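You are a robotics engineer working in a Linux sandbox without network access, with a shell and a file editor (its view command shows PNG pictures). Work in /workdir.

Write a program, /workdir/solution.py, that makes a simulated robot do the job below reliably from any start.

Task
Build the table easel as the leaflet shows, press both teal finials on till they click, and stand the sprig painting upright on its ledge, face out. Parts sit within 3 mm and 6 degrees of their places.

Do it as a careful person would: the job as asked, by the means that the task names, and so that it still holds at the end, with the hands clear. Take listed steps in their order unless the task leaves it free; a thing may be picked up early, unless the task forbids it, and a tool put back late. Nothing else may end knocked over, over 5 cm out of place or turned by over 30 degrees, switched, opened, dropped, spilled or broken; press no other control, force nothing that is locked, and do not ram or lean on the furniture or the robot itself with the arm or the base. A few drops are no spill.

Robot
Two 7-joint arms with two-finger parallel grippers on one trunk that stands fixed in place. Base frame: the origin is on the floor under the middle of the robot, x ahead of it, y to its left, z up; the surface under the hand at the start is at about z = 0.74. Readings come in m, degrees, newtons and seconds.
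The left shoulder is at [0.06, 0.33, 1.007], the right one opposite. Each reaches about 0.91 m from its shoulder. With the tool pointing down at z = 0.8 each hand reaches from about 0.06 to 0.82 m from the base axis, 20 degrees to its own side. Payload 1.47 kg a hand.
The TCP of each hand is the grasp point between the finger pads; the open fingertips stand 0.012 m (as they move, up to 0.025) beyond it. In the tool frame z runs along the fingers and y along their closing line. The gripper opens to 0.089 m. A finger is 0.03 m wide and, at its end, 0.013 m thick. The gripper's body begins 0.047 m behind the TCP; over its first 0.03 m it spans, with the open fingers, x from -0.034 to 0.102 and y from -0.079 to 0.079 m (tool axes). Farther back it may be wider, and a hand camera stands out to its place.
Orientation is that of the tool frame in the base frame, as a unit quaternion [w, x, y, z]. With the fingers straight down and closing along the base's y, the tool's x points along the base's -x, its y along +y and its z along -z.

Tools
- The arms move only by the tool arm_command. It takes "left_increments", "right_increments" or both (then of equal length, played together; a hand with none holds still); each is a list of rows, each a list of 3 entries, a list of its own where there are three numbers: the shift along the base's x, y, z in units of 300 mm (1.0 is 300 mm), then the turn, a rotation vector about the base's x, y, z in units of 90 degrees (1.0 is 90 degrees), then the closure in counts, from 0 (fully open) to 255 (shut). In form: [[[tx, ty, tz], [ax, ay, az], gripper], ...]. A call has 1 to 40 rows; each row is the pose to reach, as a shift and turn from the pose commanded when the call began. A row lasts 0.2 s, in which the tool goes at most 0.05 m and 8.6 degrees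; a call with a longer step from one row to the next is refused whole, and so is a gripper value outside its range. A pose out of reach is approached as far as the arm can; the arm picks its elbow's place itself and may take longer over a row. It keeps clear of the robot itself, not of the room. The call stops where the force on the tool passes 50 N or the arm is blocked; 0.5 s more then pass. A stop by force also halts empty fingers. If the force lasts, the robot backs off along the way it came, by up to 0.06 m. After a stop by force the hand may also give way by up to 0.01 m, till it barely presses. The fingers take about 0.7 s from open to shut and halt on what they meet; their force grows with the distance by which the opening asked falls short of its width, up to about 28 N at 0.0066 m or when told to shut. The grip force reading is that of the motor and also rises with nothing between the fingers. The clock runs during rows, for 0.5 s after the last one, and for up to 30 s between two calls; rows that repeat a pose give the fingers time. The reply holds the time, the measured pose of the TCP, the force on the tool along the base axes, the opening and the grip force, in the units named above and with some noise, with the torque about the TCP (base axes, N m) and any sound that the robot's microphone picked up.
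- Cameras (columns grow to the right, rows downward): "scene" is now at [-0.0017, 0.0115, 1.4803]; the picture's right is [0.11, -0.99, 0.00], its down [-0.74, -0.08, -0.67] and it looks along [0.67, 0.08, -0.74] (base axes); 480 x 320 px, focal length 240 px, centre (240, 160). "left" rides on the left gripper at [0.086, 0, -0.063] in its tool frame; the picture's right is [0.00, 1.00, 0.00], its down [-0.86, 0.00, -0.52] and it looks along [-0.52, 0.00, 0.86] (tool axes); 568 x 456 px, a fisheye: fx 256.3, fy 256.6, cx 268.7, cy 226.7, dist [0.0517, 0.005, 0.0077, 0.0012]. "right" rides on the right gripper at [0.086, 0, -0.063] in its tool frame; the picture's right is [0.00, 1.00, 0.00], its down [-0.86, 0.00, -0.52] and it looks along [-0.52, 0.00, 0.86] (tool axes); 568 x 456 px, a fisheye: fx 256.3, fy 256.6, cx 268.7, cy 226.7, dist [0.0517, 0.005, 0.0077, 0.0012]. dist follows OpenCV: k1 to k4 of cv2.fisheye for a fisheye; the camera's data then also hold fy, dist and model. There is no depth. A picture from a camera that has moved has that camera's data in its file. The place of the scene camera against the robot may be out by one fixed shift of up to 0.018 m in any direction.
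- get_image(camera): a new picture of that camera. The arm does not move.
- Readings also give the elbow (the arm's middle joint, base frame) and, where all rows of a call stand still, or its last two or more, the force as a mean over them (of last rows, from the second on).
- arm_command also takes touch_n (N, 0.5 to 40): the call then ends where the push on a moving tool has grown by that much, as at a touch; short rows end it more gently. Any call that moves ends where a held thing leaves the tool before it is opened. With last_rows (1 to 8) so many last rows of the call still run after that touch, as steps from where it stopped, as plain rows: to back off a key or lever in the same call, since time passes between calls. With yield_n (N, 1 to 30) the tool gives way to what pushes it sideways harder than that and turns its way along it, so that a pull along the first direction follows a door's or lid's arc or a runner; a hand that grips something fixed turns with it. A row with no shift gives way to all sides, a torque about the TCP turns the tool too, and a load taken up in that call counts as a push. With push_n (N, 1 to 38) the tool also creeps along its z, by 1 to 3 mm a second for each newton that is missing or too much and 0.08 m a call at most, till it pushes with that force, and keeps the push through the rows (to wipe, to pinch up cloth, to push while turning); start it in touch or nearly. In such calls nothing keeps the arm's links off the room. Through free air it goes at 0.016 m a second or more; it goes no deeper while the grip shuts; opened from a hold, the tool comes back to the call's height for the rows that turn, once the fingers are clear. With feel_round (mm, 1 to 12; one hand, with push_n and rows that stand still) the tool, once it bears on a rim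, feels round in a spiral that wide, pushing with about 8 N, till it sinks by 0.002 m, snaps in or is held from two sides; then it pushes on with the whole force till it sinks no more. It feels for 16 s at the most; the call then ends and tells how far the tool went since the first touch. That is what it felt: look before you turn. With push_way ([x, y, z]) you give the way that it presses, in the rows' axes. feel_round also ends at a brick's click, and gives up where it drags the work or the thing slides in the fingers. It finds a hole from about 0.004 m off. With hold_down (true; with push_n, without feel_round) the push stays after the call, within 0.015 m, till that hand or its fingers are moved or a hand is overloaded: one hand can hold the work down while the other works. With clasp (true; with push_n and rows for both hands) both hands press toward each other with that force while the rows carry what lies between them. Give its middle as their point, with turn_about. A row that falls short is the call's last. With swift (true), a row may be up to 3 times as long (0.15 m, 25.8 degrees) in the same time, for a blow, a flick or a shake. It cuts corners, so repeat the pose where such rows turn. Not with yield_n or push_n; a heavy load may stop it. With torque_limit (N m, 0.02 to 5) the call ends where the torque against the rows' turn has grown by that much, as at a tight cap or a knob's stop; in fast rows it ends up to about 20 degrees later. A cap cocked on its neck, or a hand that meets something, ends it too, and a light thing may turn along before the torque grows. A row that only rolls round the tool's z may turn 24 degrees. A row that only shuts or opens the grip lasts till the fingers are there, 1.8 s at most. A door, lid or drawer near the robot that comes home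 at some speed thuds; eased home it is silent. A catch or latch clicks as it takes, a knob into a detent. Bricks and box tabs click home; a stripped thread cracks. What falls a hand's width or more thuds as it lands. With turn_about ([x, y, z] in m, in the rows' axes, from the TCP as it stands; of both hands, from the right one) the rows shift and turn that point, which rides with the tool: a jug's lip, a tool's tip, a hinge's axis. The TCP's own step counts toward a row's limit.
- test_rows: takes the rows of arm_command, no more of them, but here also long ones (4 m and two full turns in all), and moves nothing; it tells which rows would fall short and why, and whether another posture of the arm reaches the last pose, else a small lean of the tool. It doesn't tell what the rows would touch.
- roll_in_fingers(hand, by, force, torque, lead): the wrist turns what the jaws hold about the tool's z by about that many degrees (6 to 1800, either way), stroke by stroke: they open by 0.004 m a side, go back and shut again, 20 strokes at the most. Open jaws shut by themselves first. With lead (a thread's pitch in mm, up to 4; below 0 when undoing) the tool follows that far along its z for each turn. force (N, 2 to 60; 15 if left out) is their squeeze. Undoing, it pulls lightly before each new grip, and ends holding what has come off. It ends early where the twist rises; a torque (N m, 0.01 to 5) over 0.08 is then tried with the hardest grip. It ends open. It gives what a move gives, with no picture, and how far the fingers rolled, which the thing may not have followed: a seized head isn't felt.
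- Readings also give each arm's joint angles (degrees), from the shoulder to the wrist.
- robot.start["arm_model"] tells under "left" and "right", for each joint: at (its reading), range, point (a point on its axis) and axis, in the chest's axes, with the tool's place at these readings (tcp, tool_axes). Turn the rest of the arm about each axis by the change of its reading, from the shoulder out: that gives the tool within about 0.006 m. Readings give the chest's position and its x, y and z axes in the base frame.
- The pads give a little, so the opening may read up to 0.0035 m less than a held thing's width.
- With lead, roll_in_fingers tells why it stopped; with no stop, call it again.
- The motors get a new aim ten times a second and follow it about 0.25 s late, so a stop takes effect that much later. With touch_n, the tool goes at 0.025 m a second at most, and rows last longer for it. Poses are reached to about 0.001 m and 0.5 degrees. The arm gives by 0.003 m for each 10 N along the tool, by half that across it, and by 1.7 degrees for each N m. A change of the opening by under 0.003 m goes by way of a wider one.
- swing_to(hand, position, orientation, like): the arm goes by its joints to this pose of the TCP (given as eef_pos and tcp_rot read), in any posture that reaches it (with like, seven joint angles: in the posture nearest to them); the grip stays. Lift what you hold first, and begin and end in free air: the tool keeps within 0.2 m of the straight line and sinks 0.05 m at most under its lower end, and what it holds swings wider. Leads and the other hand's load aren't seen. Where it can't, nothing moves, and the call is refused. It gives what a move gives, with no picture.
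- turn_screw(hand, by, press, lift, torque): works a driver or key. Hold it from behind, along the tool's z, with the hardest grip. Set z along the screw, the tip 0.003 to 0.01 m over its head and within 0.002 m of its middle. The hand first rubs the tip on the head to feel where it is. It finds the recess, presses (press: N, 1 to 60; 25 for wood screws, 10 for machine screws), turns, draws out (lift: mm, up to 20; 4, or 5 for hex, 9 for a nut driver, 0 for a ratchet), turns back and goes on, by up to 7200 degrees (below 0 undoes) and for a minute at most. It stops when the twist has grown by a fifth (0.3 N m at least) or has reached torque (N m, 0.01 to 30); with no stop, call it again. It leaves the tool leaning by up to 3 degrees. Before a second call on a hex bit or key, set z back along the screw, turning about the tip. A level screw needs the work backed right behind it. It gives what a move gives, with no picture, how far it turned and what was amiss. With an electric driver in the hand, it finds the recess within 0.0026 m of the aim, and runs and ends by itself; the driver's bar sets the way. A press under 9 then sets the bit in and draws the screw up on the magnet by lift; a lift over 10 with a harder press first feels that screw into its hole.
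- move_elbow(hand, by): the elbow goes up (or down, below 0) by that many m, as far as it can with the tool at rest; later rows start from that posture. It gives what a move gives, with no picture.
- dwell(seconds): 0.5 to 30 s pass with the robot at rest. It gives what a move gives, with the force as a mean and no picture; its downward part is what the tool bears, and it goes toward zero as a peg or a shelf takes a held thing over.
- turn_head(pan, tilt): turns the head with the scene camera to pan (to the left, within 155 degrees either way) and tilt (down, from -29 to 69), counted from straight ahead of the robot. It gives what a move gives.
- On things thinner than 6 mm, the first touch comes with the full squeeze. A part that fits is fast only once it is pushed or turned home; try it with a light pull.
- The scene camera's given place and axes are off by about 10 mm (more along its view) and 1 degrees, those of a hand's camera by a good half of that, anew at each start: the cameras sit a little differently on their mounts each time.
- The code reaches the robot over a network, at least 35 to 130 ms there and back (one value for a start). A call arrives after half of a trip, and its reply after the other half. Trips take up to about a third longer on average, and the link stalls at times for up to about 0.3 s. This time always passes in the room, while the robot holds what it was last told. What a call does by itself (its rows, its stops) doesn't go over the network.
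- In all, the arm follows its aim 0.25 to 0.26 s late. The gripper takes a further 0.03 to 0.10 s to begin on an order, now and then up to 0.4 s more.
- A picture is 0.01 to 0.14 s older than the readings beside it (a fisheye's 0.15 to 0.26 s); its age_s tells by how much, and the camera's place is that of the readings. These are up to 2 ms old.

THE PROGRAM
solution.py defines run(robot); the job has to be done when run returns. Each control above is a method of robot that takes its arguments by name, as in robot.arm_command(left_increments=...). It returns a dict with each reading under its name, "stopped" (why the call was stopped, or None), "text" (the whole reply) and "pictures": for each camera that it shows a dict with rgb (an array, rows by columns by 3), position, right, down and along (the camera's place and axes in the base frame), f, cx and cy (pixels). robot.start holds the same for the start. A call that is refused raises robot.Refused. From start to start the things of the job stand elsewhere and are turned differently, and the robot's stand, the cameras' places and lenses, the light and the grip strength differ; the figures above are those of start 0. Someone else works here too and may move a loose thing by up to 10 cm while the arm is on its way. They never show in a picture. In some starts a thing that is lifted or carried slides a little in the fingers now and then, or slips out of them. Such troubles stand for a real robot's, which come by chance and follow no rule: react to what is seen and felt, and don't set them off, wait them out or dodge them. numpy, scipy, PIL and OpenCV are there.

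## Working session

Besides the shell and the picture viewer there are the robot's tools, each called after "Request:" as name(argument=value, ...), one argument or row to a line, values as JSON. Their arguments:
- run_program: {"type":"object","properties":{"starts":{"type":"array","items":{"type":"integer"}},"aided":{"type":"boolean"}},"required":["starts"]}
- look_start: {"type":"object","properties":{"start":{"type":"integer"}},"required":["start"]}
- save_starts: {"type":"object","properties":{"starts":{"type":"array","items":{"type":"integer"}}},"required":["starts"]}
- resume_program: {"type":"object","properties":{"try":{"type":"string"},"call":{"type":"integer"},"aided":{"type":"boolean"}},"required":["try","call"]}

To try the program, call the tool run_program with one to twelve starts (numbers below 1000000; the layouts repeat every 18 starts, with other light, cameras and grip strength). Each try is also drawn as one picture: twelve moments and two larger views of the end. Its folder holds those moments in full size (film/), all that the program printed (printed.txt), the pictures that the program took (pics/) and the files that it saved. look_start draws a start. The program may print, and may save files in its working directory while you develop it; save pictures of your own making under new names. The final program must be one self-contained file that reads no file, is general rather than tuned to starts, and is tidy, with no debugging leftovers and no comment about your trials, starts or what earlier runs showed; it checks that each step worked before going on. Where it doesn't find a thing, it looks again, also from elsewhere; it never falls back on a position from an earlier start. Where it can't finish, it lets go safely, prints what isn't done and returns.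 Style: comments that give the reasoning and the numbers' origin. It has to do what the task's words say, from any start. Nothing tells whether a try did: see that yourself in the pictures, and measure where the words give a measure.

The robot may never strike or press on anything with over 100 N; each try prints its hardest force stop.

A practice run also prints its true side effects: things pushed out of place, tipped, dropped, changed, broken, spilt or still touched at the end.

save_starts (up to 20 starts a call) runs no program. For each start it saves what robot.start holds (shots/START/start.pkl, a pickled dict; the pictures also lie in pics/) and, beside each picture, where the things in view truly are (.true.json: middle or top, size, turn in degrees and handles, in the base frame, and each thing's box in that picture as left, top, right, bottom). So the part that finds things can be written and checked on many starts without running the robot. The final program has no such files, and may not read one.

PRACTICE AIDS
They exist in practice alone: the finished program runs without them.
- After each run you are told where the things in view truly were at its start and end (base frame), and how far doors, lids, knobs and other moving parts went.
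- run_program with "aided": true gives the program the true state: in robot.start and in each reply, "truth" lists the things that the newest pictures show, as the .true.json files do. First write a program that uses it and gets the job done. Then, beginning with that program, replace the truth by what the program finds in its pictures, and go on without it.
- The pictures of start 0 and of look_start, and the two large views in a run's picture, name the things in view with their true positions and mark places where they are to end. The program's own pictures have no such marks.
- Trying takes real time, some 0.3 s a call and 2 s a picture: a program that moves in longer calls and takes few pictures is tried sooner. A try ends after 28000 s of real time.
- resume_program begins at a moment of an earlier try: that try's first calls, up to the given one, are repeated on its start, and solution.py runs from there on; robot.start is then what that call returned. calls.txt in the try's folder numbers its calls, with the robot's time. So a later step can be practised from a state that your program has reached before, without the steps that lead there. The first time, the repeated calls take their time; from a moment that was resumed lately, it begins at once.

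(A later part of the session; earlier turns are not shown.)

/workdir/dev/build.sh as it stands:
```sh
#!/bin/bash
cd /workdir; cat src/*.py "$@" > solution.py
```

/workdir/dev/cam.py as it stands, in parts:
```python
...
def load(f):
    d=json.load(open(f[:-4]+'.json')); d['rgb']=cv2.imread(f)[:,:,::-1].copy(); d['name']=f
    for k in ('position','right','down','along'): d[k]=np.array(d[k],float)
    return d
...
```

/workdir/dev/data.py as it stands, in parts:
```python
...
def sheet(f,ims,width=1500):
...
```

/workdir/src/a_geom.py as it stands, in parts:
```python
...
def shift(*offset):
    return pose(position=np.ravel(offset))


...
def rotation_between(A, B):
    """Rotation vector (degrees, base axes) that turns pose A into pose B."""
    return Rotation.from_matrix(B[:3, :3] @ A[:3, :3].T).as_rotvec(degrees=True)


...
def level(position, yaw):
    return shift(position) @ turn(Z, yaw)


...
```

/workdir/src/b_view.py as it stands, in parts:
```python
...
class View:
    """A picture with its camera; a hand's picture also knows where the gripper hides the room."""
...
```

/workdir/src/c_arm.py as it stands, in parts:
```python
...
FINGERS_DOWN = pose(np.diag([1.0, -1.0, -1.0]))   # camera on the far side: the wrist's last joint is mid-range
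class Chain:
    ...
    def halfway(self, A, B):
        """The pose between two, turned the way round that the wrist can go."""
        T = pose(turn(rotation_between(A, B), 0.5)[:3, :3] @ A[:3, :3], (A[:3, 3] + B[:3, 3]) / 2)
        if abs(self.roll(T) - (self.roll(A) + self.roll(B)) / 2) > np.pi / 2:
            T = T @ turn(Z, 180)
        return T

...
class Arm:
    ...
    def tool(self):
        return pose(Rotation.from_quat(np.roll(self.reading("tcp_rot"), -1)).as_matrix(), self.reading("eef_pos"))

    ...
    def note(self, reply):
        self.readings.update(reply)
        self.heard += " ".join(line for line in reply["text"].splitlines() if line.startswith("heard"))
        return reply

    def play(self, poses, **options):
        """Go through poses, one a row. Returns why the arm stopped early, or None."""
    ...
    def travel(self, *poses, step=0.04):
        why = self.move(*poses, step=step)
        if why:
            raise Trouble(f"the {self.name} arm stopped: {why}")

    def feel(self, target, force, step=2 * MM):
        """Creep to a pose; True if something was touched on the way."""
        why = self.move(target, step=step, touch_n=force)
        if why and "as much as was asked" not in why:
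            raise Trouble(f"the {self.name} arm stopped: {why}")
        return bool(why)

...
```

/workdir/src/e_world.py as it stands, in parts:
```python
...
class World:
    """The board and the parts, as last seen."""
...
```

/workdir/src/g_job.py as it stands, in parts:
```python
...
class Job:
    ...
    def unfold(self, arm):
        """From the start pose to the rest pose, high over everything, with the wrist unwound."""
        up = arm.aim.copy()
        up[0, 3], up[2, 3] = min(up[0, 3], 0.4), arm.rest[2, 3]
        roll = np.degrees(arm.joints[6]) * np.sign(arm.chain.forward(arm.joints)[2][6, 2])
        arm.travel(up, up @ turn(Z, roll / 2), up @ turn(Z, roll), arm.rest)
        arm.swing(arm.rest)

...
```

```bash
cd /workdir; head -150 runs/019_start0/printed.txt | cut -c1-190
```

```text
[64s c28 p7] calibrated 0.92
[118s c50 p14] calibrated 0.88
[128s c50 p14]   search 
      base [582.3  99.7 764. ] tilt 0 err [ 0.3 -0.3 -0. ] yaw -0.0 
      side [581.5 289.7 762.7] tilt 0 err [-0.4 -0.3  0.7] yaw 0.2 
      side [581.8 -90.3 762.8] tilt 0 err [-0.1 -0.2  0.8] yaw -0.0 
      painting [ 717.1 -180.2  750.3] tilt 0 err [-0.2 -0.2  0.3] yaw 0.3 
      rail [712.6 -35.4 746. ] tilt 0 err [-0.4 -0.4 -0. ] yaw 0.5 
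      ledge [709.7 400.7 746. ] tilt 0 err [-0.1 -0.8  0.5] yaw -0.2 
      finial [758.1 295.6 746. ] tilt 0 err [ 0.1 -0.4  0.5] yaw -21.2 
      finial [489.2  62.  746. ] tilt 0 err [0.2 0.  0.5] yaw 35.8
[128s c50 p14] STEP left side
[128s c50 p14]   pick side left at [605.6 289.7 900.9] lean 0 roll -4 grasp [ 24.    0.  138.2] open 30 cost 0.0
[148s c55 p15]     track side s=0.78 n=131 d=[-0.2 -0.   0. ] r=[-0.   0.  -0.2] 
[151s c57 p15]     feel 6N -> False short by [-0.1 -0.4  0.1] F=[ 0.  -0.1 -0.2] 
[154s c59 p16]     track side s=0.85 n=151 d=[0.  0.4 0. ] r=[-0.1 -0.  -0.1] 
[160s c63 p16]   lifted w=12.2 dq=[-13.   0.  14.  -0.  -5.   0.   3.]
[166s c66 p17]     track side in hand s=0.88 n=105 d=[1.2 0.1 7. ] r=[-0.1  2.1  0. ] err [-0.3 -0.4  0. ] yaw -0.4
[167s c66 p17]     track base s=0.90 n=279 d=[-1.2  0.1 -0.2] r=[ 0. -0. -0.] 
[172s c69 p18]     track side in hand s=0.87 n=105 d=[-0. -0. -0.] r=[-0. -0. -0.] err [-0.5 -0.1  0.6] yaw 0.1
[172s c69 p18]     track base s=0.90 n=280 d=[ 0.4 -0.4 -0.2] r=[ 0.  -0.   0.1] 
[180s c72 p18]     feel 5N -> True short by [ 0.5 -0.   6.1] F=[ 0.  -0.3  0.3] 
[180s c72 p18]   release
[187s c76 p19]     track base s=0.89 n=439 d=[-0.1  0.  -0.2] r=[-0. -0. -0.] 
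[187s c76 p19]     track side s=0.86 n=147 d=[ 0.1 -0.1  0. ] r=[-0.  -0.1  0.2] err [-0.7 -0.6 -0.6] yaw 0.2
[187s c76 p19] STEP right side
[187s c76 p19]   pick side right at [605.9 -90.1 901. ] lean 0 roll 24 grasp [ 24.    0.  138.2] open 30 cost 0.0
[199s c81 p20]     track side s=0.68 n=150 d=[ 0.1 -0.1 -0. ] r=[ 0. -0.  0.] 
[204s c83 p20]     feel 6N -> False short by [-1.  -0.1  0.9] F=[-0.5 -0.1  0. ] 
[207s c85 p21]     track side s=0.70 n=166 d=[ 0.3 -0.1 -0.1] r=[ 0. -0.  0.] 
[212s c88 p21]   lifted w=11.9 dq=[-13.   1.  17.  -0.  -8.   1.   5.]
[219s c91 p22]     track side in hand s=0.71 n=120 d=[-0.2  0.5  0. ] r=[ 0.  -0.1  0.1] err [ 0.5 -0.6  0.3] yaw 0.2
[220s c91 p22]     track base s=0.77 n=491 d=[0.  0.7 0.2] r=[-0.1  0.  -0. ] 
[225s c94 p23]     track side in hand s=0.75 n=117 d=[-0.   0.1  0. ] r=[-0.  0.  0.] err [ 0.7 -0.1  0.3] yaw 0.2
[226s c94 p23]     track base s=0.78 n=490 d=[ 0.5 -0.1  0.1] r=[-0.  -0.1  0. ] 
[238s c101 p23]     feel 5N -> True short by [ 0.1 -0.4  6.1] F=[ 0.4 -0.1  0.6] 
[238s c101 p23]   release
[247s c105 p24]     track base s=0.70 n=657 d=[ 0.5 -0.5  0.1] r=[ 0.1  0.1 -0.3] 
[247s c105 p24]     track side s=0.73 n=151 d=[ 0.1 -0.2  0.2] r=[-0.  -0.2  0. ] err [ 0.1 -0.6 -0.1] yaw -0.3
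[247s c105 p24] STEP ledge
[247s c105 p24]   find
[270s c114 p26]   confirm ledge True 0.85 0.55 0.43 0.00 0.39 0.46 0.40 0.52 tilt 0 head 155 err [ 0.2 -0.2  0.5] yaw -0.2
[270s c114 p26]   pick ledge left at [713.2 399.8 773.7] lean 0 roll -59 grasp [-3.5  0.  27.7] open 45 cost 0.0
[280s c118 p27]     track ledge s=0.74 n=269 d=[-0.4 -1.1 -0. ] r=[-0.  -0.  -0.1] 
[282s c120 p27]     feel 6N -> False short by [-1.2  0.6 -1. ] F=[-0.8 -0.2  0.6] 
[285s c122 p28]     track ledge s=0.67 n=269 d=[-0.4  0.  -0. ] r=[-0.  -0.   0.1] 
[291s c127 p28]   lifted w=26.7 dq=[ -8.   1.  11.  -0. -10.   1.   5.]
[306s c131 p29]     track ledge in hand s=0.60 n=236 d=[ 0.4 -0.2 -0.2] r=[-0.2 -0.1  0.1] err [ 0.4 -0.1  0.6] yaw -0.3
[307s c131 p29]     track base s=0.82 n=201 d=[ 0.3  1.  -0.2] r=[0.1 0.1 0.2] 
[312s c134 p30]     track ledge in hand s=0.65 n=235 d=[ 0.1  0.  -0.1] r=[-0.3  0.  -0. ] err [-0.5  0.1  0.7] yaw -0.3
[313s c134 p30]     track base s=0.85 n=170 d=[-0.2  0.1 -0.1] r=[-0.   0.  -0.1] 
[322s c139 p30]     feel 5N -> True short by [-1.5  0.4  5.9] F=[-0.5 -0.9  0.2] 
[322s c139 p30]   release
[328s c143 p31]     track base s=0.76 n=606 d=[0.  0.3 0.2] r=[0.1 0.1 0.1] 
[329s c143 p31]     track ledge s=0.85 n=260 d=[-0.2  0.1  0.5] r=[-0.   2.6  0.1] err [0.3 1.  0.7] yaw -0.1
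[329s c143 p31] STEP rail
[329s c143 p31]   find
[347s c150 p33]   confirm rail True 0.90 0.50 tilt 0 head 159 err [ 0.   0.1 -0. ] yaw -0.6
[347s c150 p33]   pick rail right at [712.5 -36.4 776.2] lean 12 roll -45 grasp [ 0.  -1.6 30.3] open 42 cost 0.6
[365s c156 p34]     track rail s=0.94 n=146 d=[ 0.5 -0.3  0.3] r=[-0.  0.  0.] 
[369s c158 p34]     feel 6N -> False short by [ 0.4 -0.1  0.1] F=[ 0.3 -0.2 -0.1] 
[372s c160 p35]     track rail s=0.90 n=146 d=[-0.  -0.3  0.3] r=[-0.  0. -0.] 
[381s c168 p35]   lifted w=24.2 dq=[-16.   4.  29.  -0. -29.   1.  14.]
[393s c171 p36]     track rail in hand s=0.85 n=115 d=[0.7 0.5 0. ] r=[-0.2  0.  -0. ] err [ 0.3 -0.1  0.3] yaw -0.2
[394s c171 p36]     track base s=0.59 n=438 d=[ 0.2 -1.  -0.1] r=[-0.  -0.  -0.2] 
[399s c174 p37]     track rail in hand s=0.84 n=114 d=[ 0.  0. -0.] r=[-0. -0. -0.] err [1.  0.3 0.2] yaw -0.2
[400s c174 p37]     track base s=0.61 n=417 d=[-0.1 -0.2 -0. ] r=[-0. -0. -0.] 
[412s c180 p37]     feel 5N -> True short by [ 0.2 -0.   5.8] F=[-0.3  0.3  1.4] 
[412s c180 p37]   release
[417s c184 p38]     track base s=0.66 n=728 d=[-0.7  0.4  0.2] r=[-0.   0.1  0. ] 
[418s c184 p38]     track rail s=0.89 n=106 d=[ 0.1 -0.   0.8] r=[-0.2  0.   0.1] err [-0.5 -0.3  0.5] yaw -0.3
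[418s c184 p38] STEP left finial
[418s c184 p38]   find
[440s c191 p40]   confirm finial True 0.61 0.43 0.38 0.31 0.34 0.36 0.36 0.31 0.37 0.32 tilt 0 head 22 err [0.5 0.2 0.5] yaw 22.6
[447s c191 p40]   pick finial left at [489.5  62.2 776.7] lean 0 roll 142 grasp [ 0.   0.  30.7] open 41 cost 0.8
[474s c197 p41]     track finial s=0.64 n=64 d=[-0.1  0.3 -0. ] r=[-0.  0.  0.] 
[477s c199 p41]     feel 6N -> False short by [-0.4  0.7  1.4] F=[ 0.3  0.3 -0.5] 
[480s c201 p42]     track finial s=0.71 n=71 d=[ 0.3 -0.4  0.2] r=[ 0. -0. -0.] 
[484s c204 p42]   lifted w=22.3 dq=[-18.   1.  18.  -0. -10.   0.   7.]
[498s c207 p43]     track finial in hand s=0.87 n=47 d=[ 0.5 -0.1 -1.3] r=[-0. -2. -0.] err [0.2 0.4 1.1] yaw 8.5
[499s c207 p43]     track base s=0.75 n=659 d=[ 0.3  0.8 -0.1] r=[ 0.  -0.   0.1] 
[504s c210 p44]     track finial in hand s=0.87 n=46 d=[-0.1 -0.1  0.1] r=[ 0.1 -0.1  0. ] err [-0.   1.2  0.8] yaw 8.8
[504s c210 p44]     track base s=0.81 n=620 d=[-0.3  0.1 -0. ] r=[ 0. -0.  0.] 
[512s c215 p44]     heard: snap
[512s c215 p44]     feel 5N -> True short by [0.4 0.5 6.7] F=[-0.6  0.7  0.7] heard: snap
[512s c215 p44]   press
[512s c215 p44]   release
[518s c219 p45]     track base s=0.73 n=737 d=[-0.  -0.2  0.1] r=[-0.  0.  0.] 
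[518s c219 p45]     track finial s=0.78 n=54 d=[-0.3  0.6  0.1] r=[-1.7 -0.5 -0.1] err [ 0.1  1.1 -0.7] yaw -81.2
[518s c219 p45] STEP right finial
[518s c219 p45]   find
[537s c226 p47]   confirm finial True 0.66 0.54 0.34 0.38 0.37 0.36 0.33 0.34 0.40 0.39 tilt 0 head -11 err [0.1 0.1 0.5] yaw -11.3
[538s c226 p47]   pick finial left at [758.1 296.1 776.7] lean 0 roll -37 grasp [ 0.   0.  30.7] open 41 cost 0.4
[548s c230 p48]     track finial s=0.68 n=64 d=[-0.3 -0.4 -0. ] r=[-0. -0.  0.] 
[551s c232 p48]     feel 6N -> False short by [0.1 1.3 0.3] F=[-0.6  0.4 -0.6] heard: snap
[554s c234 p49]     track finial s=0.76 n=71 d=[-0.9 -0.4  0.2] r=[ 0. -0.  0.] 
[559s c238 p49]   lifted w=22.5 dq=[ 3.  0. -5. -0.  4.  0. -2.]
[567s c239 p49]     STOPPED stopped in row 16 (left hand): the held thing left the tool; the commanded pose is now the measured one [ 685.3  229.2 1004.2]
[567s c239 p49]     heard: thud
Trying again: the left arm stopped: stopped in row 16 (left hand): the held thing left the tool; the commanded pose is now the measured one.
[567s c239 p49]   recover
[568s c240 p49]   audit
[590s c250 p52]     track base s=0.78 n=2720 d=[ 0.4 -1.1  1.5] r=[-0.  -0.  -0.1] 
[591s c250 p52]     track side s=0.77 n=325 d=[-0.4 -0.2 -1. ] r=[-0.   0.2 -0.3] err [ 0.2 -0.5  0.2] yaw 0.5
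[591s c250 p52]     track side s=0.83 n=320 d=[-0.2  0.1 -0.4] r=[-0.1  0.1 -0.2] err [ 0.1 -0.2  0.7] yaw 0.6
[592s c250 p52]     track rail s=0.86 n=437 d=[0.1 0.2 0.2] r=[-0.1 -0.4 -0.2] err [-0.4 -0.3  1.4] yaw -0.4
[592s c250 p52]     track ledge s=0.82 n=532 d=[ 0.2  0.2 -0.1] r=[-0.1  0.3 -0. ] err [0.5 0.1 1.6] yaw -0.3
[592s c250 p52]     track finial s=0.82 n=180 d=[-0.2 -0.1  0.3] r=[0.  0.1 0. ] err [ 0.5 -0.5  1. ] yaw -81.2
[592s c250 p52] STEP right finial
[592s c250 p52]   find
[620s c259 p55]   search 
      finial LOST
[704s c303 p69]   search 
      finial [705.7 270.1 746. ] tilt 0 err [-0.3  0.1  0.5] yaw 48.8
[725s c310 p71]   confirm finial True 0.68 0.55 0.34 0.36 0.36 0.34 0.36 0.34 0.42 0.40 tilt 0 head -8 err [0.1 0.5 0.5] yaw 4.8
[726s c310 p71]   pick finial left at [706.1 270.5 776.7] lean 0 roll 3 grasp [ 0.   0.  30.7] open 41 cost 0.0
[735s c314 p72]     track finial s=0.74 n=64 d=[-0.9 -0.1  0.1] r=[ 0. -0.  0.] 
[737s c316 p72]     feel 6N -> False short by [-0.8  0.3 -0.6] F=[ 0.9 -0.1  0.8] heard: thud
[740s c318 p73]     track finial s=0.72 n=71 d=[-0.6  0.2  0.2] r=[-0. -0. -0.] 
[743s c320 p73]   lifted w=22.9 dq=[-25.   7.  38.  -2. -33.   6.  17.]
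[759s c323 p74]     track finial in hand s=0.87 n=45 d=[ 1.1 -0.1 -2.1] r=[ 0.  -1.2  0. ] err [-0.2 -0.2  1.1] yaw 10.8
[759s c323 p74]     track base s=0.75 n=781 d=[ 0.4  0.4 -0.3] r=[ 0.  -0.1 -0. ] 
[765s c326 p75]     track finial in hand s=0.84 n=45 d=[-0.1  0.   0.1] r=[-0.  -0.1  0. ] err [-0.5  0.3  0.6] yaw 10.8
[765s c326 p75]     track base s=0.76 n=743 d=[-0.2  0.5 -0.2] r=[-0.  -0.1  0. ] 
[774s c332 p75]     heard: snap
[774s c332 p75]     feel 5N -> True short by [ 0.2 -0.5  5.8] F=[0.2 1.5 0.6] heard: snap
[774s c332 p75]   press
[774s c332 p75]   release
[781s c336 p76]     track base s=0.76 n=946 d=[ 0.2 -0.2 -0. ] r=[-0.1  0.   0.1] 
[781s c336 p76]     track finial s=0.87 n=53 d=[-0.1  0.5 -0.4] r=[-1.4 -0.1 -0.1] err [ 0.1  1.1 -0.1] yaw -79.2
[781s c336 p76] STEP painting
[781s c336 p76]   pick painting right at [ 716.5 -180.2  859.5] lean 0 roll -77 grasp [  0.    0.  109.2] open 30 cost 0.3
[799s c342 p77]     track painting s=0.60 n=94 d=[ 0.5  0.2 -0.1] r=[-0.   0.  -0.3] 
[803s c344 p77]     feel 6N -> False short by [-2.6 -2.  -1.7] F=[-0.4  0.   1.1] 
[806s c346 p78]     track painting s=0.58 n=122 d=[ 0.3 -0.  -0.1] r=[-0.   0.   0.3] 
[818s c354 p78]   lifted w=12.2 dq=[-5.  0.  8. -0. -6.  0.  3.]
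[832s c357 p79]     track painting in hand s=0.66 n=75 d=[-0.4  0.4 -0.2] r=[-0.1 -0.1  0.3] err [ 1.3 -0.6  0.6] yaw -0.2
[832s c357 p79]     track base s=0.69 n=700 d=[ 0.4 -1.2  0.1] r=[ 0.   0.2 -0.3] 
[840s c360 p80]     track painting in hand s=0.69 n=75 d=[-0.3  0.1  0.4] r=[ 0.  -0.1 -0. ] err [ 1.  -1.1  0.8] yaw -0.6
[840s c360 p80]     track base s=0.66 n=648 d=[-0.1 -0.3  0.3] r=[-0.   0.1 -0.1] 
[856s c367 p80]     feel 5N -> True short by [-1.7 -0.9  7. ] F=[-0.3 -0.6 -0.1] 
[856s c367 p80]   tip_back
[866s c370 p80]     feel 5N -> False short by [-1.4 -3.   0.7] F=[-1.1  0.2 -0.3] 
[871s c371 p80]   release
[877s c374 p81]     track base s=0.57 n=793 d=[-0.2  0.4 -0. ] r=[-0.1 -0.   0.3] 
[877s c374 p81]     track painting s=0.77 n=150 d=[-0.2  3.8 -2.9] r=[-0.2 -0.5 -0.2] err [-0.1 -0.6 -1.5] yaw -0.6
[877s c374 p81]   audit
[910s c384 p84]     track base s=0.59 n=2645 d=[-0.1  0.6 -0.2] r=[ 0.2 -0.2  0.1] 
[911s c384 p84]     track side s=0.83 n=29 d=[-0.2  0.1  0. ] r=[ 0.1 -0.1  0.3] err [0.5 0.  0.9] yaw 1.1
[911s c384 p84]     track side s=0.74 n=163 d=[-0.5  0.1  0.2] r=[ 0.   0.5 -0.7] err [-0.1  0.   1.1] yaw -0.8
```

View /workdir/runs/019_start0/film.png

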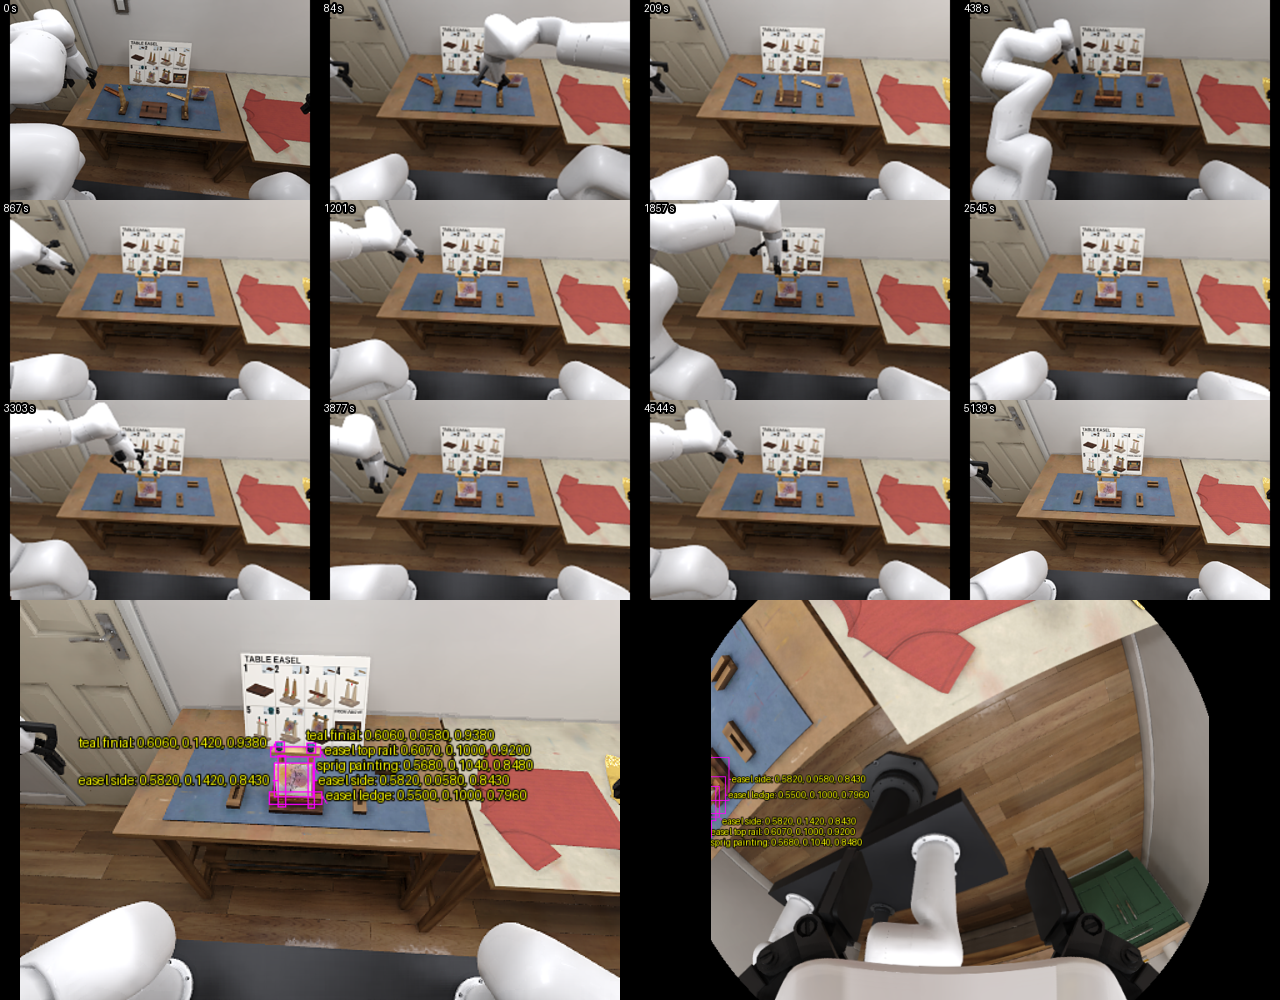

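```bash
cd /workdir; sed -n 150,185p runs/019_start0/printed.txt | cut -c1-190; sed -n '1,8p;28p;50p;76p;105p;143p;184p;219p;336p;355,376p' runs/019_start0/calls.txt | cut -c1-200; cat > dev/dbg.py <<'E'
from data import *
class Log:
    def __init__(s,run):
        f=glob.glob(f'/workdir/runs/{run}*/dbg.pkl')[0]; d=pickle.load(open(f,'rb')); s.mounts=d['mounts']; s.e={e['n']:e for e in d['log']}
    def view(s,n):
        e=s.e[n]; pic=dict(e['pic']); pic['rgb']=cv2.imdecode(pic['rgb'],cv2.IMREAD_COLOR)
        return View(pic,e['tool'],e['opening'],s.mounts[e['cam']])
    def world(s,n):
        e=s.e[n]; w=World(e['board'])
        for p,(name,T,seat) in zip(w.parts,e['parts']): p.pose,p.seat=T,seat
        return w
    def truth(s,n,name): return [t for t in s.e[n]['truth'] or [] if name in t['name']]
E
cd dev; python - <<'E'
from dbg import *
L=Log('019')
np.set_printoptions(precision=1)
for n in range(77,84): print(n,L.truth(n,'painting'),L.e[n]['tool'][:3,3]*1000,L.e[n]['parts'][0][1][:3,3]*1000)
sheet('/workdir/pics/a.png',[L.view(n).rgb.astype(np.uint8) for n in (79,80,81,82,83,84)],1750)
E
```

```text
[911s c384 p84]     track side s=0.74 n=163 d=[-0.5  0.1  0.2] r=[ 0.   0.5 -0.7] err [-0.1  0.   1.1] yaw -0.8
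[911s c384 p84]     track painting s=0.77 n=448 d=[-0.4  4.5 -0.4] r=[ 0.3 -0.6  0.1] err [-0.6  0.5  0.7] yaw 0.1
[911s c384 p84]     track rail s=0.62 n=379 d=[ 0.1 -0.4 -0.1] r=[ 0.1  0.  -0. ] err [-0.4 -0.6  0.8] yaw -0.2
[912s c384 p84]     track ledge s=0.59 n=735 d=[ 0.5  0.1 -0.8] r=[-0.1 -0.4  0. ] err [1.1 0.2 0.6] yaw -0.2
[912s c384 p84]     track finial s=0.61 n=176 d=[-0.1 -0.3  0.3] r=[ 0.   0.1 -0. ] err [ 0.3 -0.5  0.7] yaw -79.2
[912s c384 p84]     track finial s=0.65 n=158 d=[ 0.1 -0.2 -0.1] r=[ 0.   0.1 -0. ] err [ 0.8 -0.4  0.3] yaw -81.2
[912s c384 p84] STEP painting
[912s c384 p84]   find
[951s c393 p87]   search 
      painting LOST
[1074s c438 p101]   search 
      painting LOST
[1198s c481 p115]   search 
      painting LOST
[1318s c524 p129]   search 
      painting LOST
Trying again: the painting cannot be found.
[1318s c524 p129]   recover
[1318s c524 p129]   audit
[1354s c533 p132]     track base s=0.65 n=2823 d=[-0.5 -0.2  0.3] r=[0.  0.2 0. ] 
[1355s c533 p132]     track side s=0.47 n=323 d=[-0.6 -0.4 -0.4] r=[-0.1  0.1  0.1] err [-0.1 -0.6  0.9] yaw 1.0
[1355s c533 p132]     track side s=0.66 n=265 d=[-0.1  0.1  0. ] r=[-0.   0.2 -0.3] err [ 0.1 -0.1  1.2] yaw -0.4
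[1355s c533 p132]     track rail s=0.83 n=409 d=[ 0.2 -0.   0. ] r=[-0.1 -0.4 -0. ] err [-0.2 -0.5  1.2] yaw -0.2
[1356s c533 p132]     track ledge s=0.61 n=532 d=[ 0.3  0.3 -0.3] r=[-0.   0.1 -0.1] err [0.5 0.2 1.5] yaw -0.3
[1356s c533 p132]     track finial s=0.80 n=174 d=[-0.4  0.1  0.2] r=[-0.   2.7 -0.2] err [ 0.1 -0.3  0.8] yaw -79.4
[1356s c533 p132]     track finial s=0.81 n=180 d=[-0.3  0.   0.2] r=[-0.   0.1  0. ] err [ 0.4 -0.4  0.9] yaw -81.2
[1356s c533 p132] STEP painting
[1356s c533 p132]   find
[1481s c577 p146]   search 
      painting LOST
[1604s c621 p160]   search 
      painting LOST
[1726s c664 p174]   search 
      painting LOST
Trying again: the painting cannot be found.
[1726s c664 p174]   recover
1 6.6 s arm_command
2 7.5 s swing_to
3 13.1 s arm_command
4 13.9 s swing_to
5 15.1 s turn_head
6 16.2 s dwell
7 16.2 s get_image
8 19.2 s arm_command
28 49.8 s get_image
50 97.5 s get_image
76 157.6 s get_image
105 201.7 s get_image
143 274.8 s get_image
184 352.2 s get_image
219 430.3 s get_image
336 668.1 s get_image
355 703.3 s arm_command
356 704.4 s dwell
357 704.4 s get_image
358 706.7 s arm_command
359 707.8 s dwell
360 707.9 s get_image
361 709.9 s arm_command
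362 710.9 s arm_command
363 711.9 s arm_command
364 712.9 s arm_command
365 713.9 s arm_command
366 714.9 s arm_command
367 717.3 s arm_command
368 718.7 s arm_command
369 720.1 s arm_command
370 722.9 s arm_command
371 725.2 s arm_command
372 726.8 s arm_command
373 727.9 s dwell
374 728.0 s get_image
375 735.1 s arm_command
376 736.9 s arm_command
77 [{'name': 'sprig painting', 'centre': [0.717, -0.18, 0.801], 'size': [0.102, 0.102, 0.012], 'yaw': -90.0, 'tilt': 90, 'foot_top_z': [0.75, 0.852]}] [ 713.7 -183.4  899.6] [582.7 100.5 764.7]
78 [{'name': 'sprig painting', 'centre': [0.717, -0.18, 0.801], 'size': [0.102, 0.102, 0.012], 'yaw': -90.0, 'tilt': 90, 'foot_top_z': [0.75, 0.852]}] [ 714.4 -182.   857.8] [582.7 100.5 764.7]
79 [{'name': 'sprig painting', 'centre': [0.551, 0.098, 0.878], 'size': [0.102, 0.102, 0.012], 'yaw': -90.0, 'tilt': 90, 'foot_top_z': [0.827, 0.929]}] [551.6  97.9 936.6] [582.7 100.5 764.7]
80 [{'name': 'sprig painting', 'centre': [0.551, 0.098, 0.861], 'size': [0.102, 0.102, 0.012], 'yaw': -90.0, 'tilt': 89, 'foot_top_z': [0.811, 0.912]}] [551.7  97.8 920.2] [583.1  99.3 764.8]
81 [{'name': 'sprig painting', 'centre': [0.568, 0.104, 0.848], 'size': [0.102, 0.102, 0.012], 'yaw': -90.0, 'tilt': 72, 'foot_top_z': [0.798, 0.898]}] [571.3  99.1 978.5] [582.9  99.  765.1]
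82 [{'name': 'sprig painting', 'centre': [0.568, 0.104, 0.848], 'size': [0.102, 0.102, 0.012], 'yaw': -90.0, 'tilt': 72, 'foot_top_z': [0.798, 0.898]}] [584.8  57.7 990.1] [582.7  99.4 765. ]
83 [{'name': 'sprig painting', 'centre': [0.568, 0.104, 0.848], 'size': [0.102, 0.102, 0.012], 'yaw': -90.0, 'tilt': 72, 'foot_top_z': [0.798, 0.898]}] [542.7 107.4 990.1] [582.7  99.4 765. ]
```

View /workdir/pics/a.png

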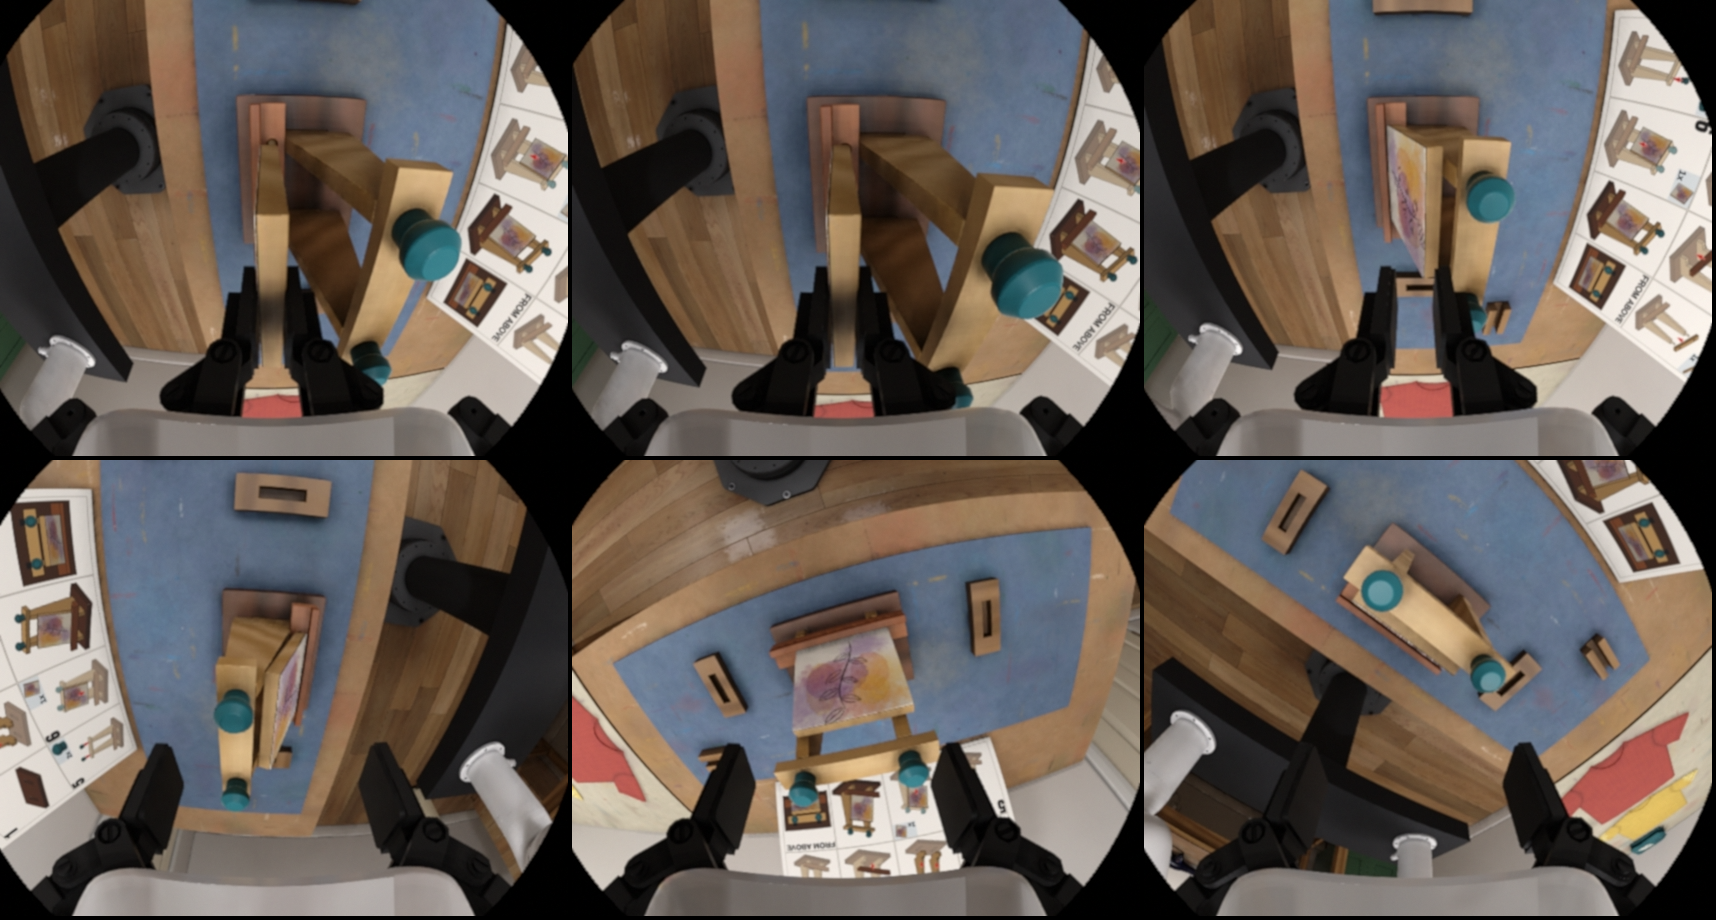

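```bash
cd /workdir; cat > dev/z_t2.py <<'E'
def run(robot):
    np.set_printoptions(precision=2,suppress=True,linewidth=170)
    job=Job(robot); a=job.arms[1]
    for b in job.arms: job.unfold(b)
    T0=level((0.552,0.098,1.0),90)@FINGERS_DOWN
    def show(tag):
        print(f"{tag:10s} t={job.readings['clock']:.1f} aim",(a.aim[:3,3]-T0[:3,3])*1000,'tool-aim',(a.tool[:3,3]-a.aim[:3,3])*1000,rotation_between(a.aim,a.tool),'q',np.degrees(a.joints).round(1))
    a.travel(a.chain.halfway(a.aim,T0),shift(0.1,-0.1,0.04)@T0,shift(0,0,0.04)@T0); show('arrive')
    a.travel(T0,step=0.012); show('down')
    for k in range(2): a.note(robot.dwell(seconds=1)); show('dwell')
    for k in range(6): a.travel(shift(0,0.001,0)@a.aim); show('+y')
    for k in range(6): a.travel(shift(0,-0.001,0)@a.aim); show('-y')
    for k in range(5): a.travel(shift(0.001,0,0)@a.aim); show('+x')
    for k in range(5): a.travel(shift(-0.001,0,0)@a.aim); show('-x')
    for k in range(4): a.feel(shift(0,0,-0.004)@a.aim,5); show('feel')
    for k in range(2): a.travel(shift(0,0,0.008)@a.aim); show('up')
    for amp in (0.004,0.008):
      for k in range(2):
        a.travel(shift(0,(-1)**k*0.02,0)@T0); a.travel(T0); show('plain')
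        a.play([shift(amp*0.75**i*np.cos(i*2.1),amp*0.75**i*np.sin(i*2.1),0)@T0 for i in range(10)]+[T0]); show('dither')
    print(job.readings['text'])
E
dev/build.sh dev/z_t2.py
```

```text
(no output)
```

Request:
run_program(
  starts=[0],
  aided=true,
)

```text
start 0: the program crashed; ended at 18 s after 5 calls; force stops 0; side effects: none; picture: runs/020_start0/film.png
truly, at the start (base frame, m): easel side middle [0.582, 0.29, 0.841], turned -90.0 degrees; easel side middle [0.582, -0.09, 0.841], turned -90.0 degrees; easel ledge middle [0.713, 0.4, 0.756], turned 65.0 degrees; easel top rail middle [0.713, -0.035, 0.752], turned 69.0 degrees; sprig painting middle [0.717, -0.18, 0.801], turned -90.0 degrees; teal finial middle [0.758, 0.296, 0.757], turned -90.0 degrees; teal finial middle [0.489, 0.062, 0.757], turned -92.0 degrees; red t-shirt middle [0.612, -0.65, 0.742]; easel base middle [0.582, 0.1, 0.755], turned -90.0 degrees
truly, at the end (base frame, m): easel side middle [0.582, 0.29, 0.841], turned -90.0 degrees; easel side middle [0.582, -0.09, 0.841], turned -90.0 degrees; easel ledge middle [0.713, 0.4, 0.756], turned 65.0 degrees; easel top rail middle [0.713, -0.035, 0.752], turned 69.0 degrees; sprig painting middle [0.717, -0.18, 0.801], turned -90.0 degrees; teal finial middle [0.758, 0.296, 0.757], turned -90.0 degrees; teal finial middle [0.489, 0.062, 0.757], turned -92.0 degrees; easel base middle [0.582, 0.1, 0.755], turned -90.0 degrees; blue project board middle [0.642, 0.1, 0.754], turned -90.0 degrees; table easel leaflet middle [0.912, 0.1, 0.873], turned -90.0 degrees
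Traceback (most recent call last):
  File "solution.py", line 1718, in run
    a.travel(a.chain.halfway(a.aim,T0),shift(0.1,-0.1,0.04)@T0,shift(0,0,0.04)@T0); show('arrive')
    ~~~~~~~~^^^^^^^^^^^^^^^^^^^^^^^^^^^^^^^^^^^^^^^^^^^^^^^^^^^^^^^^^^^^^^^^^^^^^^
  File "solution.py", line 591, in travel
    raise Trouble(f"the {self.name} arm stopped: {why}")
<run_path>.Trouble: the right arm stopped: out of reach
```

```bash
cd /workdir; head -48 runs/020_start0/printed.txt | cut -c1-170
```

```text
Traceback (most recent call last):
  File "solution.py", line 1718, in run
    a.travel(a.chain.halfway(a.aim,T0),shift(0.1,-0.1,0.04)@T0,shift(0,0,0.04)@T0); show('arrive')
    ~~~~~~~~^^^^^^^^^^^^^^^^^^^^^^^^^^^^^^^^^^^^^^^^^^^^^^^^^^^^^^^^^^^^^^^^^^^^^^
  File "solution.py", line 591, in travel
    raise Trouble(f"the {self.name} arm stopped: {why}")
<run_path>.Trouble: the right arm stopped: out of reach
```

```bash
cd /workdir; sed -i 's/shift(0.1,-0.1,0.04)@T0,shift(0,0,0.04)@T0/shift(0.04,-0.15,0.02)@T0,shift(0,0,0.02)@T0/; s/(0.552,0.098,1.0)/(0.552,0.098,0.98)/' dev/z_t2.py; dev/build.sh dev/z_t2.py
```

```text
(no output)
```

Request:
run_program(
  starts=[0],
  aided=true,
)

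```text
start 0: the program ran to its end; ended at 72 s after 48 calls; force stops 0; side effects: none; picture: runs/021_start0/film.png
truly, at the start (base frame, m): easel side middle [0.582, 0.29, 0.841], turned -90.0 degrees; easel side middle [0.582, -0.09, 0.841], turned -90.0 degrees; easel ledge middle [0.713, 0.4, 0.756], turned 65.0 degrees; easel top rail middle [0.713, -0.035, 0.752], turned 69.0 degrees; sprig painting middle [0.717, -0.18, 0.801], turned -90.0 degrees; teal finial middle [0.758, 0.296, 0.757], turned -90.0 degrees; teal finial middle [0.489, 0.062, 0.757], turned -92.0 degrees; red t-shirt middle [0.612, -0.65, 0.742]; easel base middle [0.582, 0.1, 0.755], turned -90.0 degrees
truly, at the end (base frame, m): easel side middle [0.582, 0.29, 0.841], turned -90.0 degrees; easel side middle [0.582, -0.09, 0.841], turned -90.0 degrees; easel ledge middle [0.713, 0.4, 0.756], turned 65.0 degrees; easel top rail middle [0.713, -0.035, 0.752], turned 69.0 degrees; sprig painting middle [0.717, -0.18, 0.801], turned -90.0 degrees; teal finial middle [0.758, 0.296, 0.757], turned -90.0 degrees; teal finial middle [0.489, 0.062, 0.757], turned -92.0 degrees; easel base middle [0.582, 0.1, 0.755], turned -90.0 degrees; blue project board middle [0.642, 0.1, 0.754], turned -90.0 degrees; table easel leaflet middle [0.912, 0.1, 0.873], turned -90.0 degrees
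8 -39.3]
feel       t=46.8 aim [ 0.  0. -4.] tool-aim [-0.4 -0.3  0.2] [0. 0. 0.] q [ 23.1  42.6  32.4  59.5 -21.4  83.1 -39.2]
feel       t=48.2 aim [ 0.  0. -8.] tool-aim [-0.3  0.   0.3] [0. 0. 0.] q [ 23.   42.7  32.3  60.2 -21.4  82.5 -39.1]
feel       t=49.6 aim [  0.   0. -12.] tool-aim [-0.4  0.  -0.5] [0.   0.16 0.  ] q [ 22.8  42.6  32.3  61.1 -21.4  81.7 -39. ]
feel       t=51.0 aim [  0.   0. -16.] tool-aim [-0.4  0.   0. ] [0. 0. 0.] q [ 22.6  42.6  32.3  61.7 -21.4  81.1 -38.9]
up         t=52.0 aim [ 0.  0. -8.] tool-aim [-1.5 -0.5 -0.4] [0. 0. 0.] q [ 22.8  42.3  32.3  60.9 -21.3  82.1 -39. ]
up         t=53.0 aim [0. 0. 0.] tool-aim [-1.1 -0.3  0. ] [0. 0. 0.] q [ 23.3  42.5  32.2  59.1 -21.2  83.7 -39.3]
plain      t=55.0 aim [0. 0. 0.] tool-aim [-0.9  0.9 -0.4] [0. 0. 0.] q [ 23.6  42.7  32.   58.7 -21.2  83.8 -39.3]
dither     t=57.8 aim [0. 0. 0.] tool-aim [ 0.4 -0.2  0.4] [0.   0.16 0.  ] q [ 23.6  42.8  31.9  58.3 -21.1  84.  -39.5]
plain      t=59.9 aim [0. 0. 0.] tool-aim [ 0.1 -0.4  0. ] [0.   0.16 0.  ] q [ 23.7  42.7  31.7  58.5 -21.   83.8 -39.5]
dither     t=62.7 aim [0. 0. 0.] tool-aim [-0.1  0.   0.6] [0.   0.16 0.  ] q [ 23.8  42.7  31.7  58.4 -21.   83.9 -39.5]
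plain      t=64.7 aim [0. 0. 0.] tool-aim [ 0.3  1.1 -1. ] [0. 0. 0.] q [ 24.   42.9  31.4  58.3 -20.9  83.8 -39.5]
dither     t=67.5 aim [0. 0. 0.] tool-aim [-0.2  0.2 -0.2] [0.   0.16 0.  ] q [ 23.9  42.6  31.3  58.6 -20.7  83.7 -39.6]
plain      t=69.5 aim [0. 0. 0.] tool-aim [-1.1 -0.7 -0.2] [0.   0.16 0.  ] q [ 23.8  42.2  31.2  59.3 -20.5  83.5 -39.6]
dither     t=72.3 aim [0. 0. 0.] tool-aim [ 0.7  0.5 -0.2] [0.   0.16 0.  ] q [ 24.2  42.7  30.9  58.2 -20.5  83.8 -39.7]
clock: 72.3
left_eef_pos: [0.3299, 0.52, 1.0996]
left_tcp_rot: [0.0, 0.966, 0.259, 0.001]
left_ft_force: [0.5, 0.8, -0.1]
left_wrist_torque: [0.03, 0.02, 0.01]
left_width: 0.0888
left_grasp_force: 0.1
left_joint angles: [-35.5, -28.3, 0.3, 121.8, 0.2, 86.5, -5.3]
left_elbow: [-0.0146, 0.279, 1.29]
right_eef_pos: [0.5527, 0.0985, 0.9798]
right_tcp_rot: [-0.001, 0.707, 0.707, -0.001]
right_ft_force: [-1.2, -0.4, 0.0]
right_wrist_torque: [-0.01, -0.02, -0.01]
right_width: 0.0889
right_grasp_force: 0.0
right_joint angles: [24.2, 42.7, 30.9, 58.2, -20.5, 83.8, -39.7]
right_elbow: [0.2623, -0.2076, 1.1937]
right joints allow a turn about the tool's z of: [230.0, -140.0]
chest position: [-0.0001, 0.0, 1.0072]
chest axes: [[1.0, 0.0, 0.0], [0.0, 1.0, 0.0], [0.0, 0.0, 1.0]]
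head pan, tilt: [6.5, 48.0]
```

```bash
cd /workdir; head -12 runs/021_start0/printed.txt | cut -c1-170
```

```text
arrive     t=19.1 aim [ 0.  0. 20.] tool-aim [-0.8  0.1  0.8] [0. 0. 0.] q [ 24.5  43.3  32.5  54.1 -21.6  87.6 -39.7]
down       t=20.3 aim [0. 0. 0.] tool-aim [0.5 0.4 0. ] [0.   0.16 0.  ] q [ 23.4  43.   32.4  58.2 -21.6  84.1 -39.3]
dwell      t=21.9 aim [0. 0. 0.] tool-aim [0.4 0.5 0.1] [0.   0.16 0.  ] q [ 23.4  43.   32.4  58.2 -21.6  84.1 -39.3]
dwell      t=23.6 aim [0. 0. 0.] tool-aim [0.4 0.5 0.1] [0. 0. 0.] q [ 23.4  43.   32.4  58.2 -21.6  84.1 -39.3]
+y         t=24.6 aim [0. 1. 0.] tool-aim [0.5 0.1 0.2] [0. 0. 0.] q [ 23.6  43.2  32.4  57.9 -21.6  84.2 -39.2]
+y         t=25.6 aim [0. 2. 0.] tool-aim [0.3 0.2 0. ] [0. 0. 0.] q [ 23.8  43.4  32.4  57.6 -21.7  84.3 -39.2]
+y         t=26.6 aim [0. 3. 0.] tool-aim [-0.1  0.1 -0.1] [0. 0. 0.] q [ 24.   43.5  32.3  57.3 -21.7  84.4 -39.1]
+y         t=27.5 aim [0. 4. 0.] tool-aim [0.  0.2 0. ] [0. 0. 0.] q [ 24.1  43.7  32.3  57.  -21.7  84.5 -39.1]
+y         t=28.5 aim [0. 5. 0.] tool-aim [-0.2  0.6  0.3] [0. 0. 0.] q [ 24.5  44.   32.2  56.4 -21.8  84.8 -39.1]
+y         t=29.5 aim [0. 6. 0.] tool-aim [ 0.1 -0.  -0.9] [0.   0.16 0.  ] q [ 24.5  44.1  32.2  56.4 -21.8  84.7 -39. ]
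-y         t=30.5 aim [0. 5. 0.] tool-aim [ 0.   0.1 -0.7] [0. 0. 0.] q [ 24.3  43.9  32.2  56.7 -21.8  84.6 -39.1]
-y         t=31.5 aim [0. 4. 0.] tool-aim [ 0.2 -0.4  0.2] [0. 0. 0.] q [ 24.1  43.6  32.3  57.1 -21.7  84.5 -39.2]
```

```bash
cd /workdir; sed -n 12,27p runs/021_start0/printed.txt | cut -c1-130; ls runs/019_start0 runs/019_start0/pics | head -20; sed -n 340,356p runs/019_start0/calls.txt
```

```text
-y         t=31.5 aim [0. 4. 0.] tool-aim [ 0.2 -0.4  0.2] [0. 0. 0.] q [ 24.1  43.6  32.3  57.1 -21.7  84.5 -39.2]
-y         t=32.5 aim [0. 3. 0.] tool-aim [ 0.3 -0.5  0.4] [0. 0. 0.] q [ 23.9  43.4  32.3  57.4 -21.6  84.4 -39.2]
-y         t=33.5 aim [0. 2. 0.] tool-aim [ 0.6 -0.4  0.1] [0. 0. 0.] q [ 23.7  43.3  32.3  57.7 -21.6  84.2 -39.3]
-y         t=34.5 aim [0. 1. 0.] tool-aim [ 0.4 -0.5  0.2] [0. 0. 0.] q [ 23.5  43.1  32.4  58.  -21.5  84.1 -39.3]
-y         t=35.5 aim [0. 0. 0.] tool-aim [ 0.5 -0.5  0.2] [0.   0.16 0.  ] q [ 23.4  42.9  32.4  58.4 -21.5  84.  -39.4]
+x         t=36.5 aim [1. 0. 0.] tool-aim [-0.5 -0.4  0.2] [0. 0. 0.] q [ 23.4  42.9  32.4  58.3 -21.5  84.  -39.4]
+x         t=37.5 aim [2. 0. 0.] tool-aim [-0.3 -0.2  0.1] [0. 0. 0.] q [ 23.5  43.2  32.3  57.9 -21.5  84.2 -39.4]
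+x         t=38.5 aim [3. 0. 0.] tool-aim [-0.5  0.  -0.1] [0. 0. 0.] q [ 23.6  43.4  32.2  57.4 -21.6  84.4 -39.5]
+x         t=39.5 aim [4. 0. 0.] tool-aim [0.2 0.2 0.6] [0. 0. 0.] q [ 23.8  43.8  32.1  56.6 -21.7  84.7 -39.7]
+x         t=40.5 aim [5. 0. 0.] tool-aim [0.4 0.3 0.4] [0. 0. 0.] q [ 23.9  44.1  32.1  56.2 -21.7  84.9 -39.8]
-x         t=41.5 aim [4. 0. 0.] tool-aim [0.1 0.  0.3] [0. 0. 0.] q [ 23.8  43.8  32.1  56.7 -21.7  84.7 -39.7]
-x         t=42.4 aim [3. 0. 0.] tool-aim [0.1 0.1 0.3] [0. 0. 0.] q [ 23.7  43.6  32.2  57.1 -21.6  84.5 -39.6]
-x         t=43.5 aim [2. 0. 0.] tool-aim [ 0.4 -0.1  0.5] [0. 0. 0.] q [ 23.6  43.3  32.2  57.6 -21.6  84.3 -39.5]
-x         t=44.4 aim [1. 0. 0.] tool-aim [-0.6 -0.6  0.1] [0.   0.16 0.  ] q [ 23.4  42.9  32.3  58.4 -21.5  84.  -39.4]
-x         t=45.4 aim [0. 0. 0.] tool-aim [-0.3 -0.4  0.4] [0. 0. 0.] q [ 23.3  42.6  32.4  58.8 -21.4  83.8 -39.3]
feel       t=46.8 aim [ 0.  0. -4.] tool-aim [-0.4 -0.3  0.2] [0. 0. 0.] q [ 23.1  42.6  32.4  59.5 -21.4  83.1 -39.2]
runs/019_start0:
calls.txt
dbg.pkl
film
film.png
pics
printed.txt
solution.py

runs/019_start0/pics:
000_left.json
000_left.png
000_right.json
000_right.png
000_scene.json
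000_scene.png
009_scene.json
009_scene.png
012_left.json
012_left.png
340 682.2 s arm_command
341 683.3 s dwell
342 683.3 s get_image
343 684.6 s arm_command
344 687.2 s arm_command
345 688.3 s dwell
346 688.4 s get_image
347 689.7 s arm_command
348 690.7 s arm_command
349 691.7 s arm_command
350 692.7 s arm_command
351 693.7 s arm_command
352 694.7 s arm_command
353 696.1 s arm_command
354 697.7 s arm_command
355 703.3 s arm_command
356 704.4 s dwell
```

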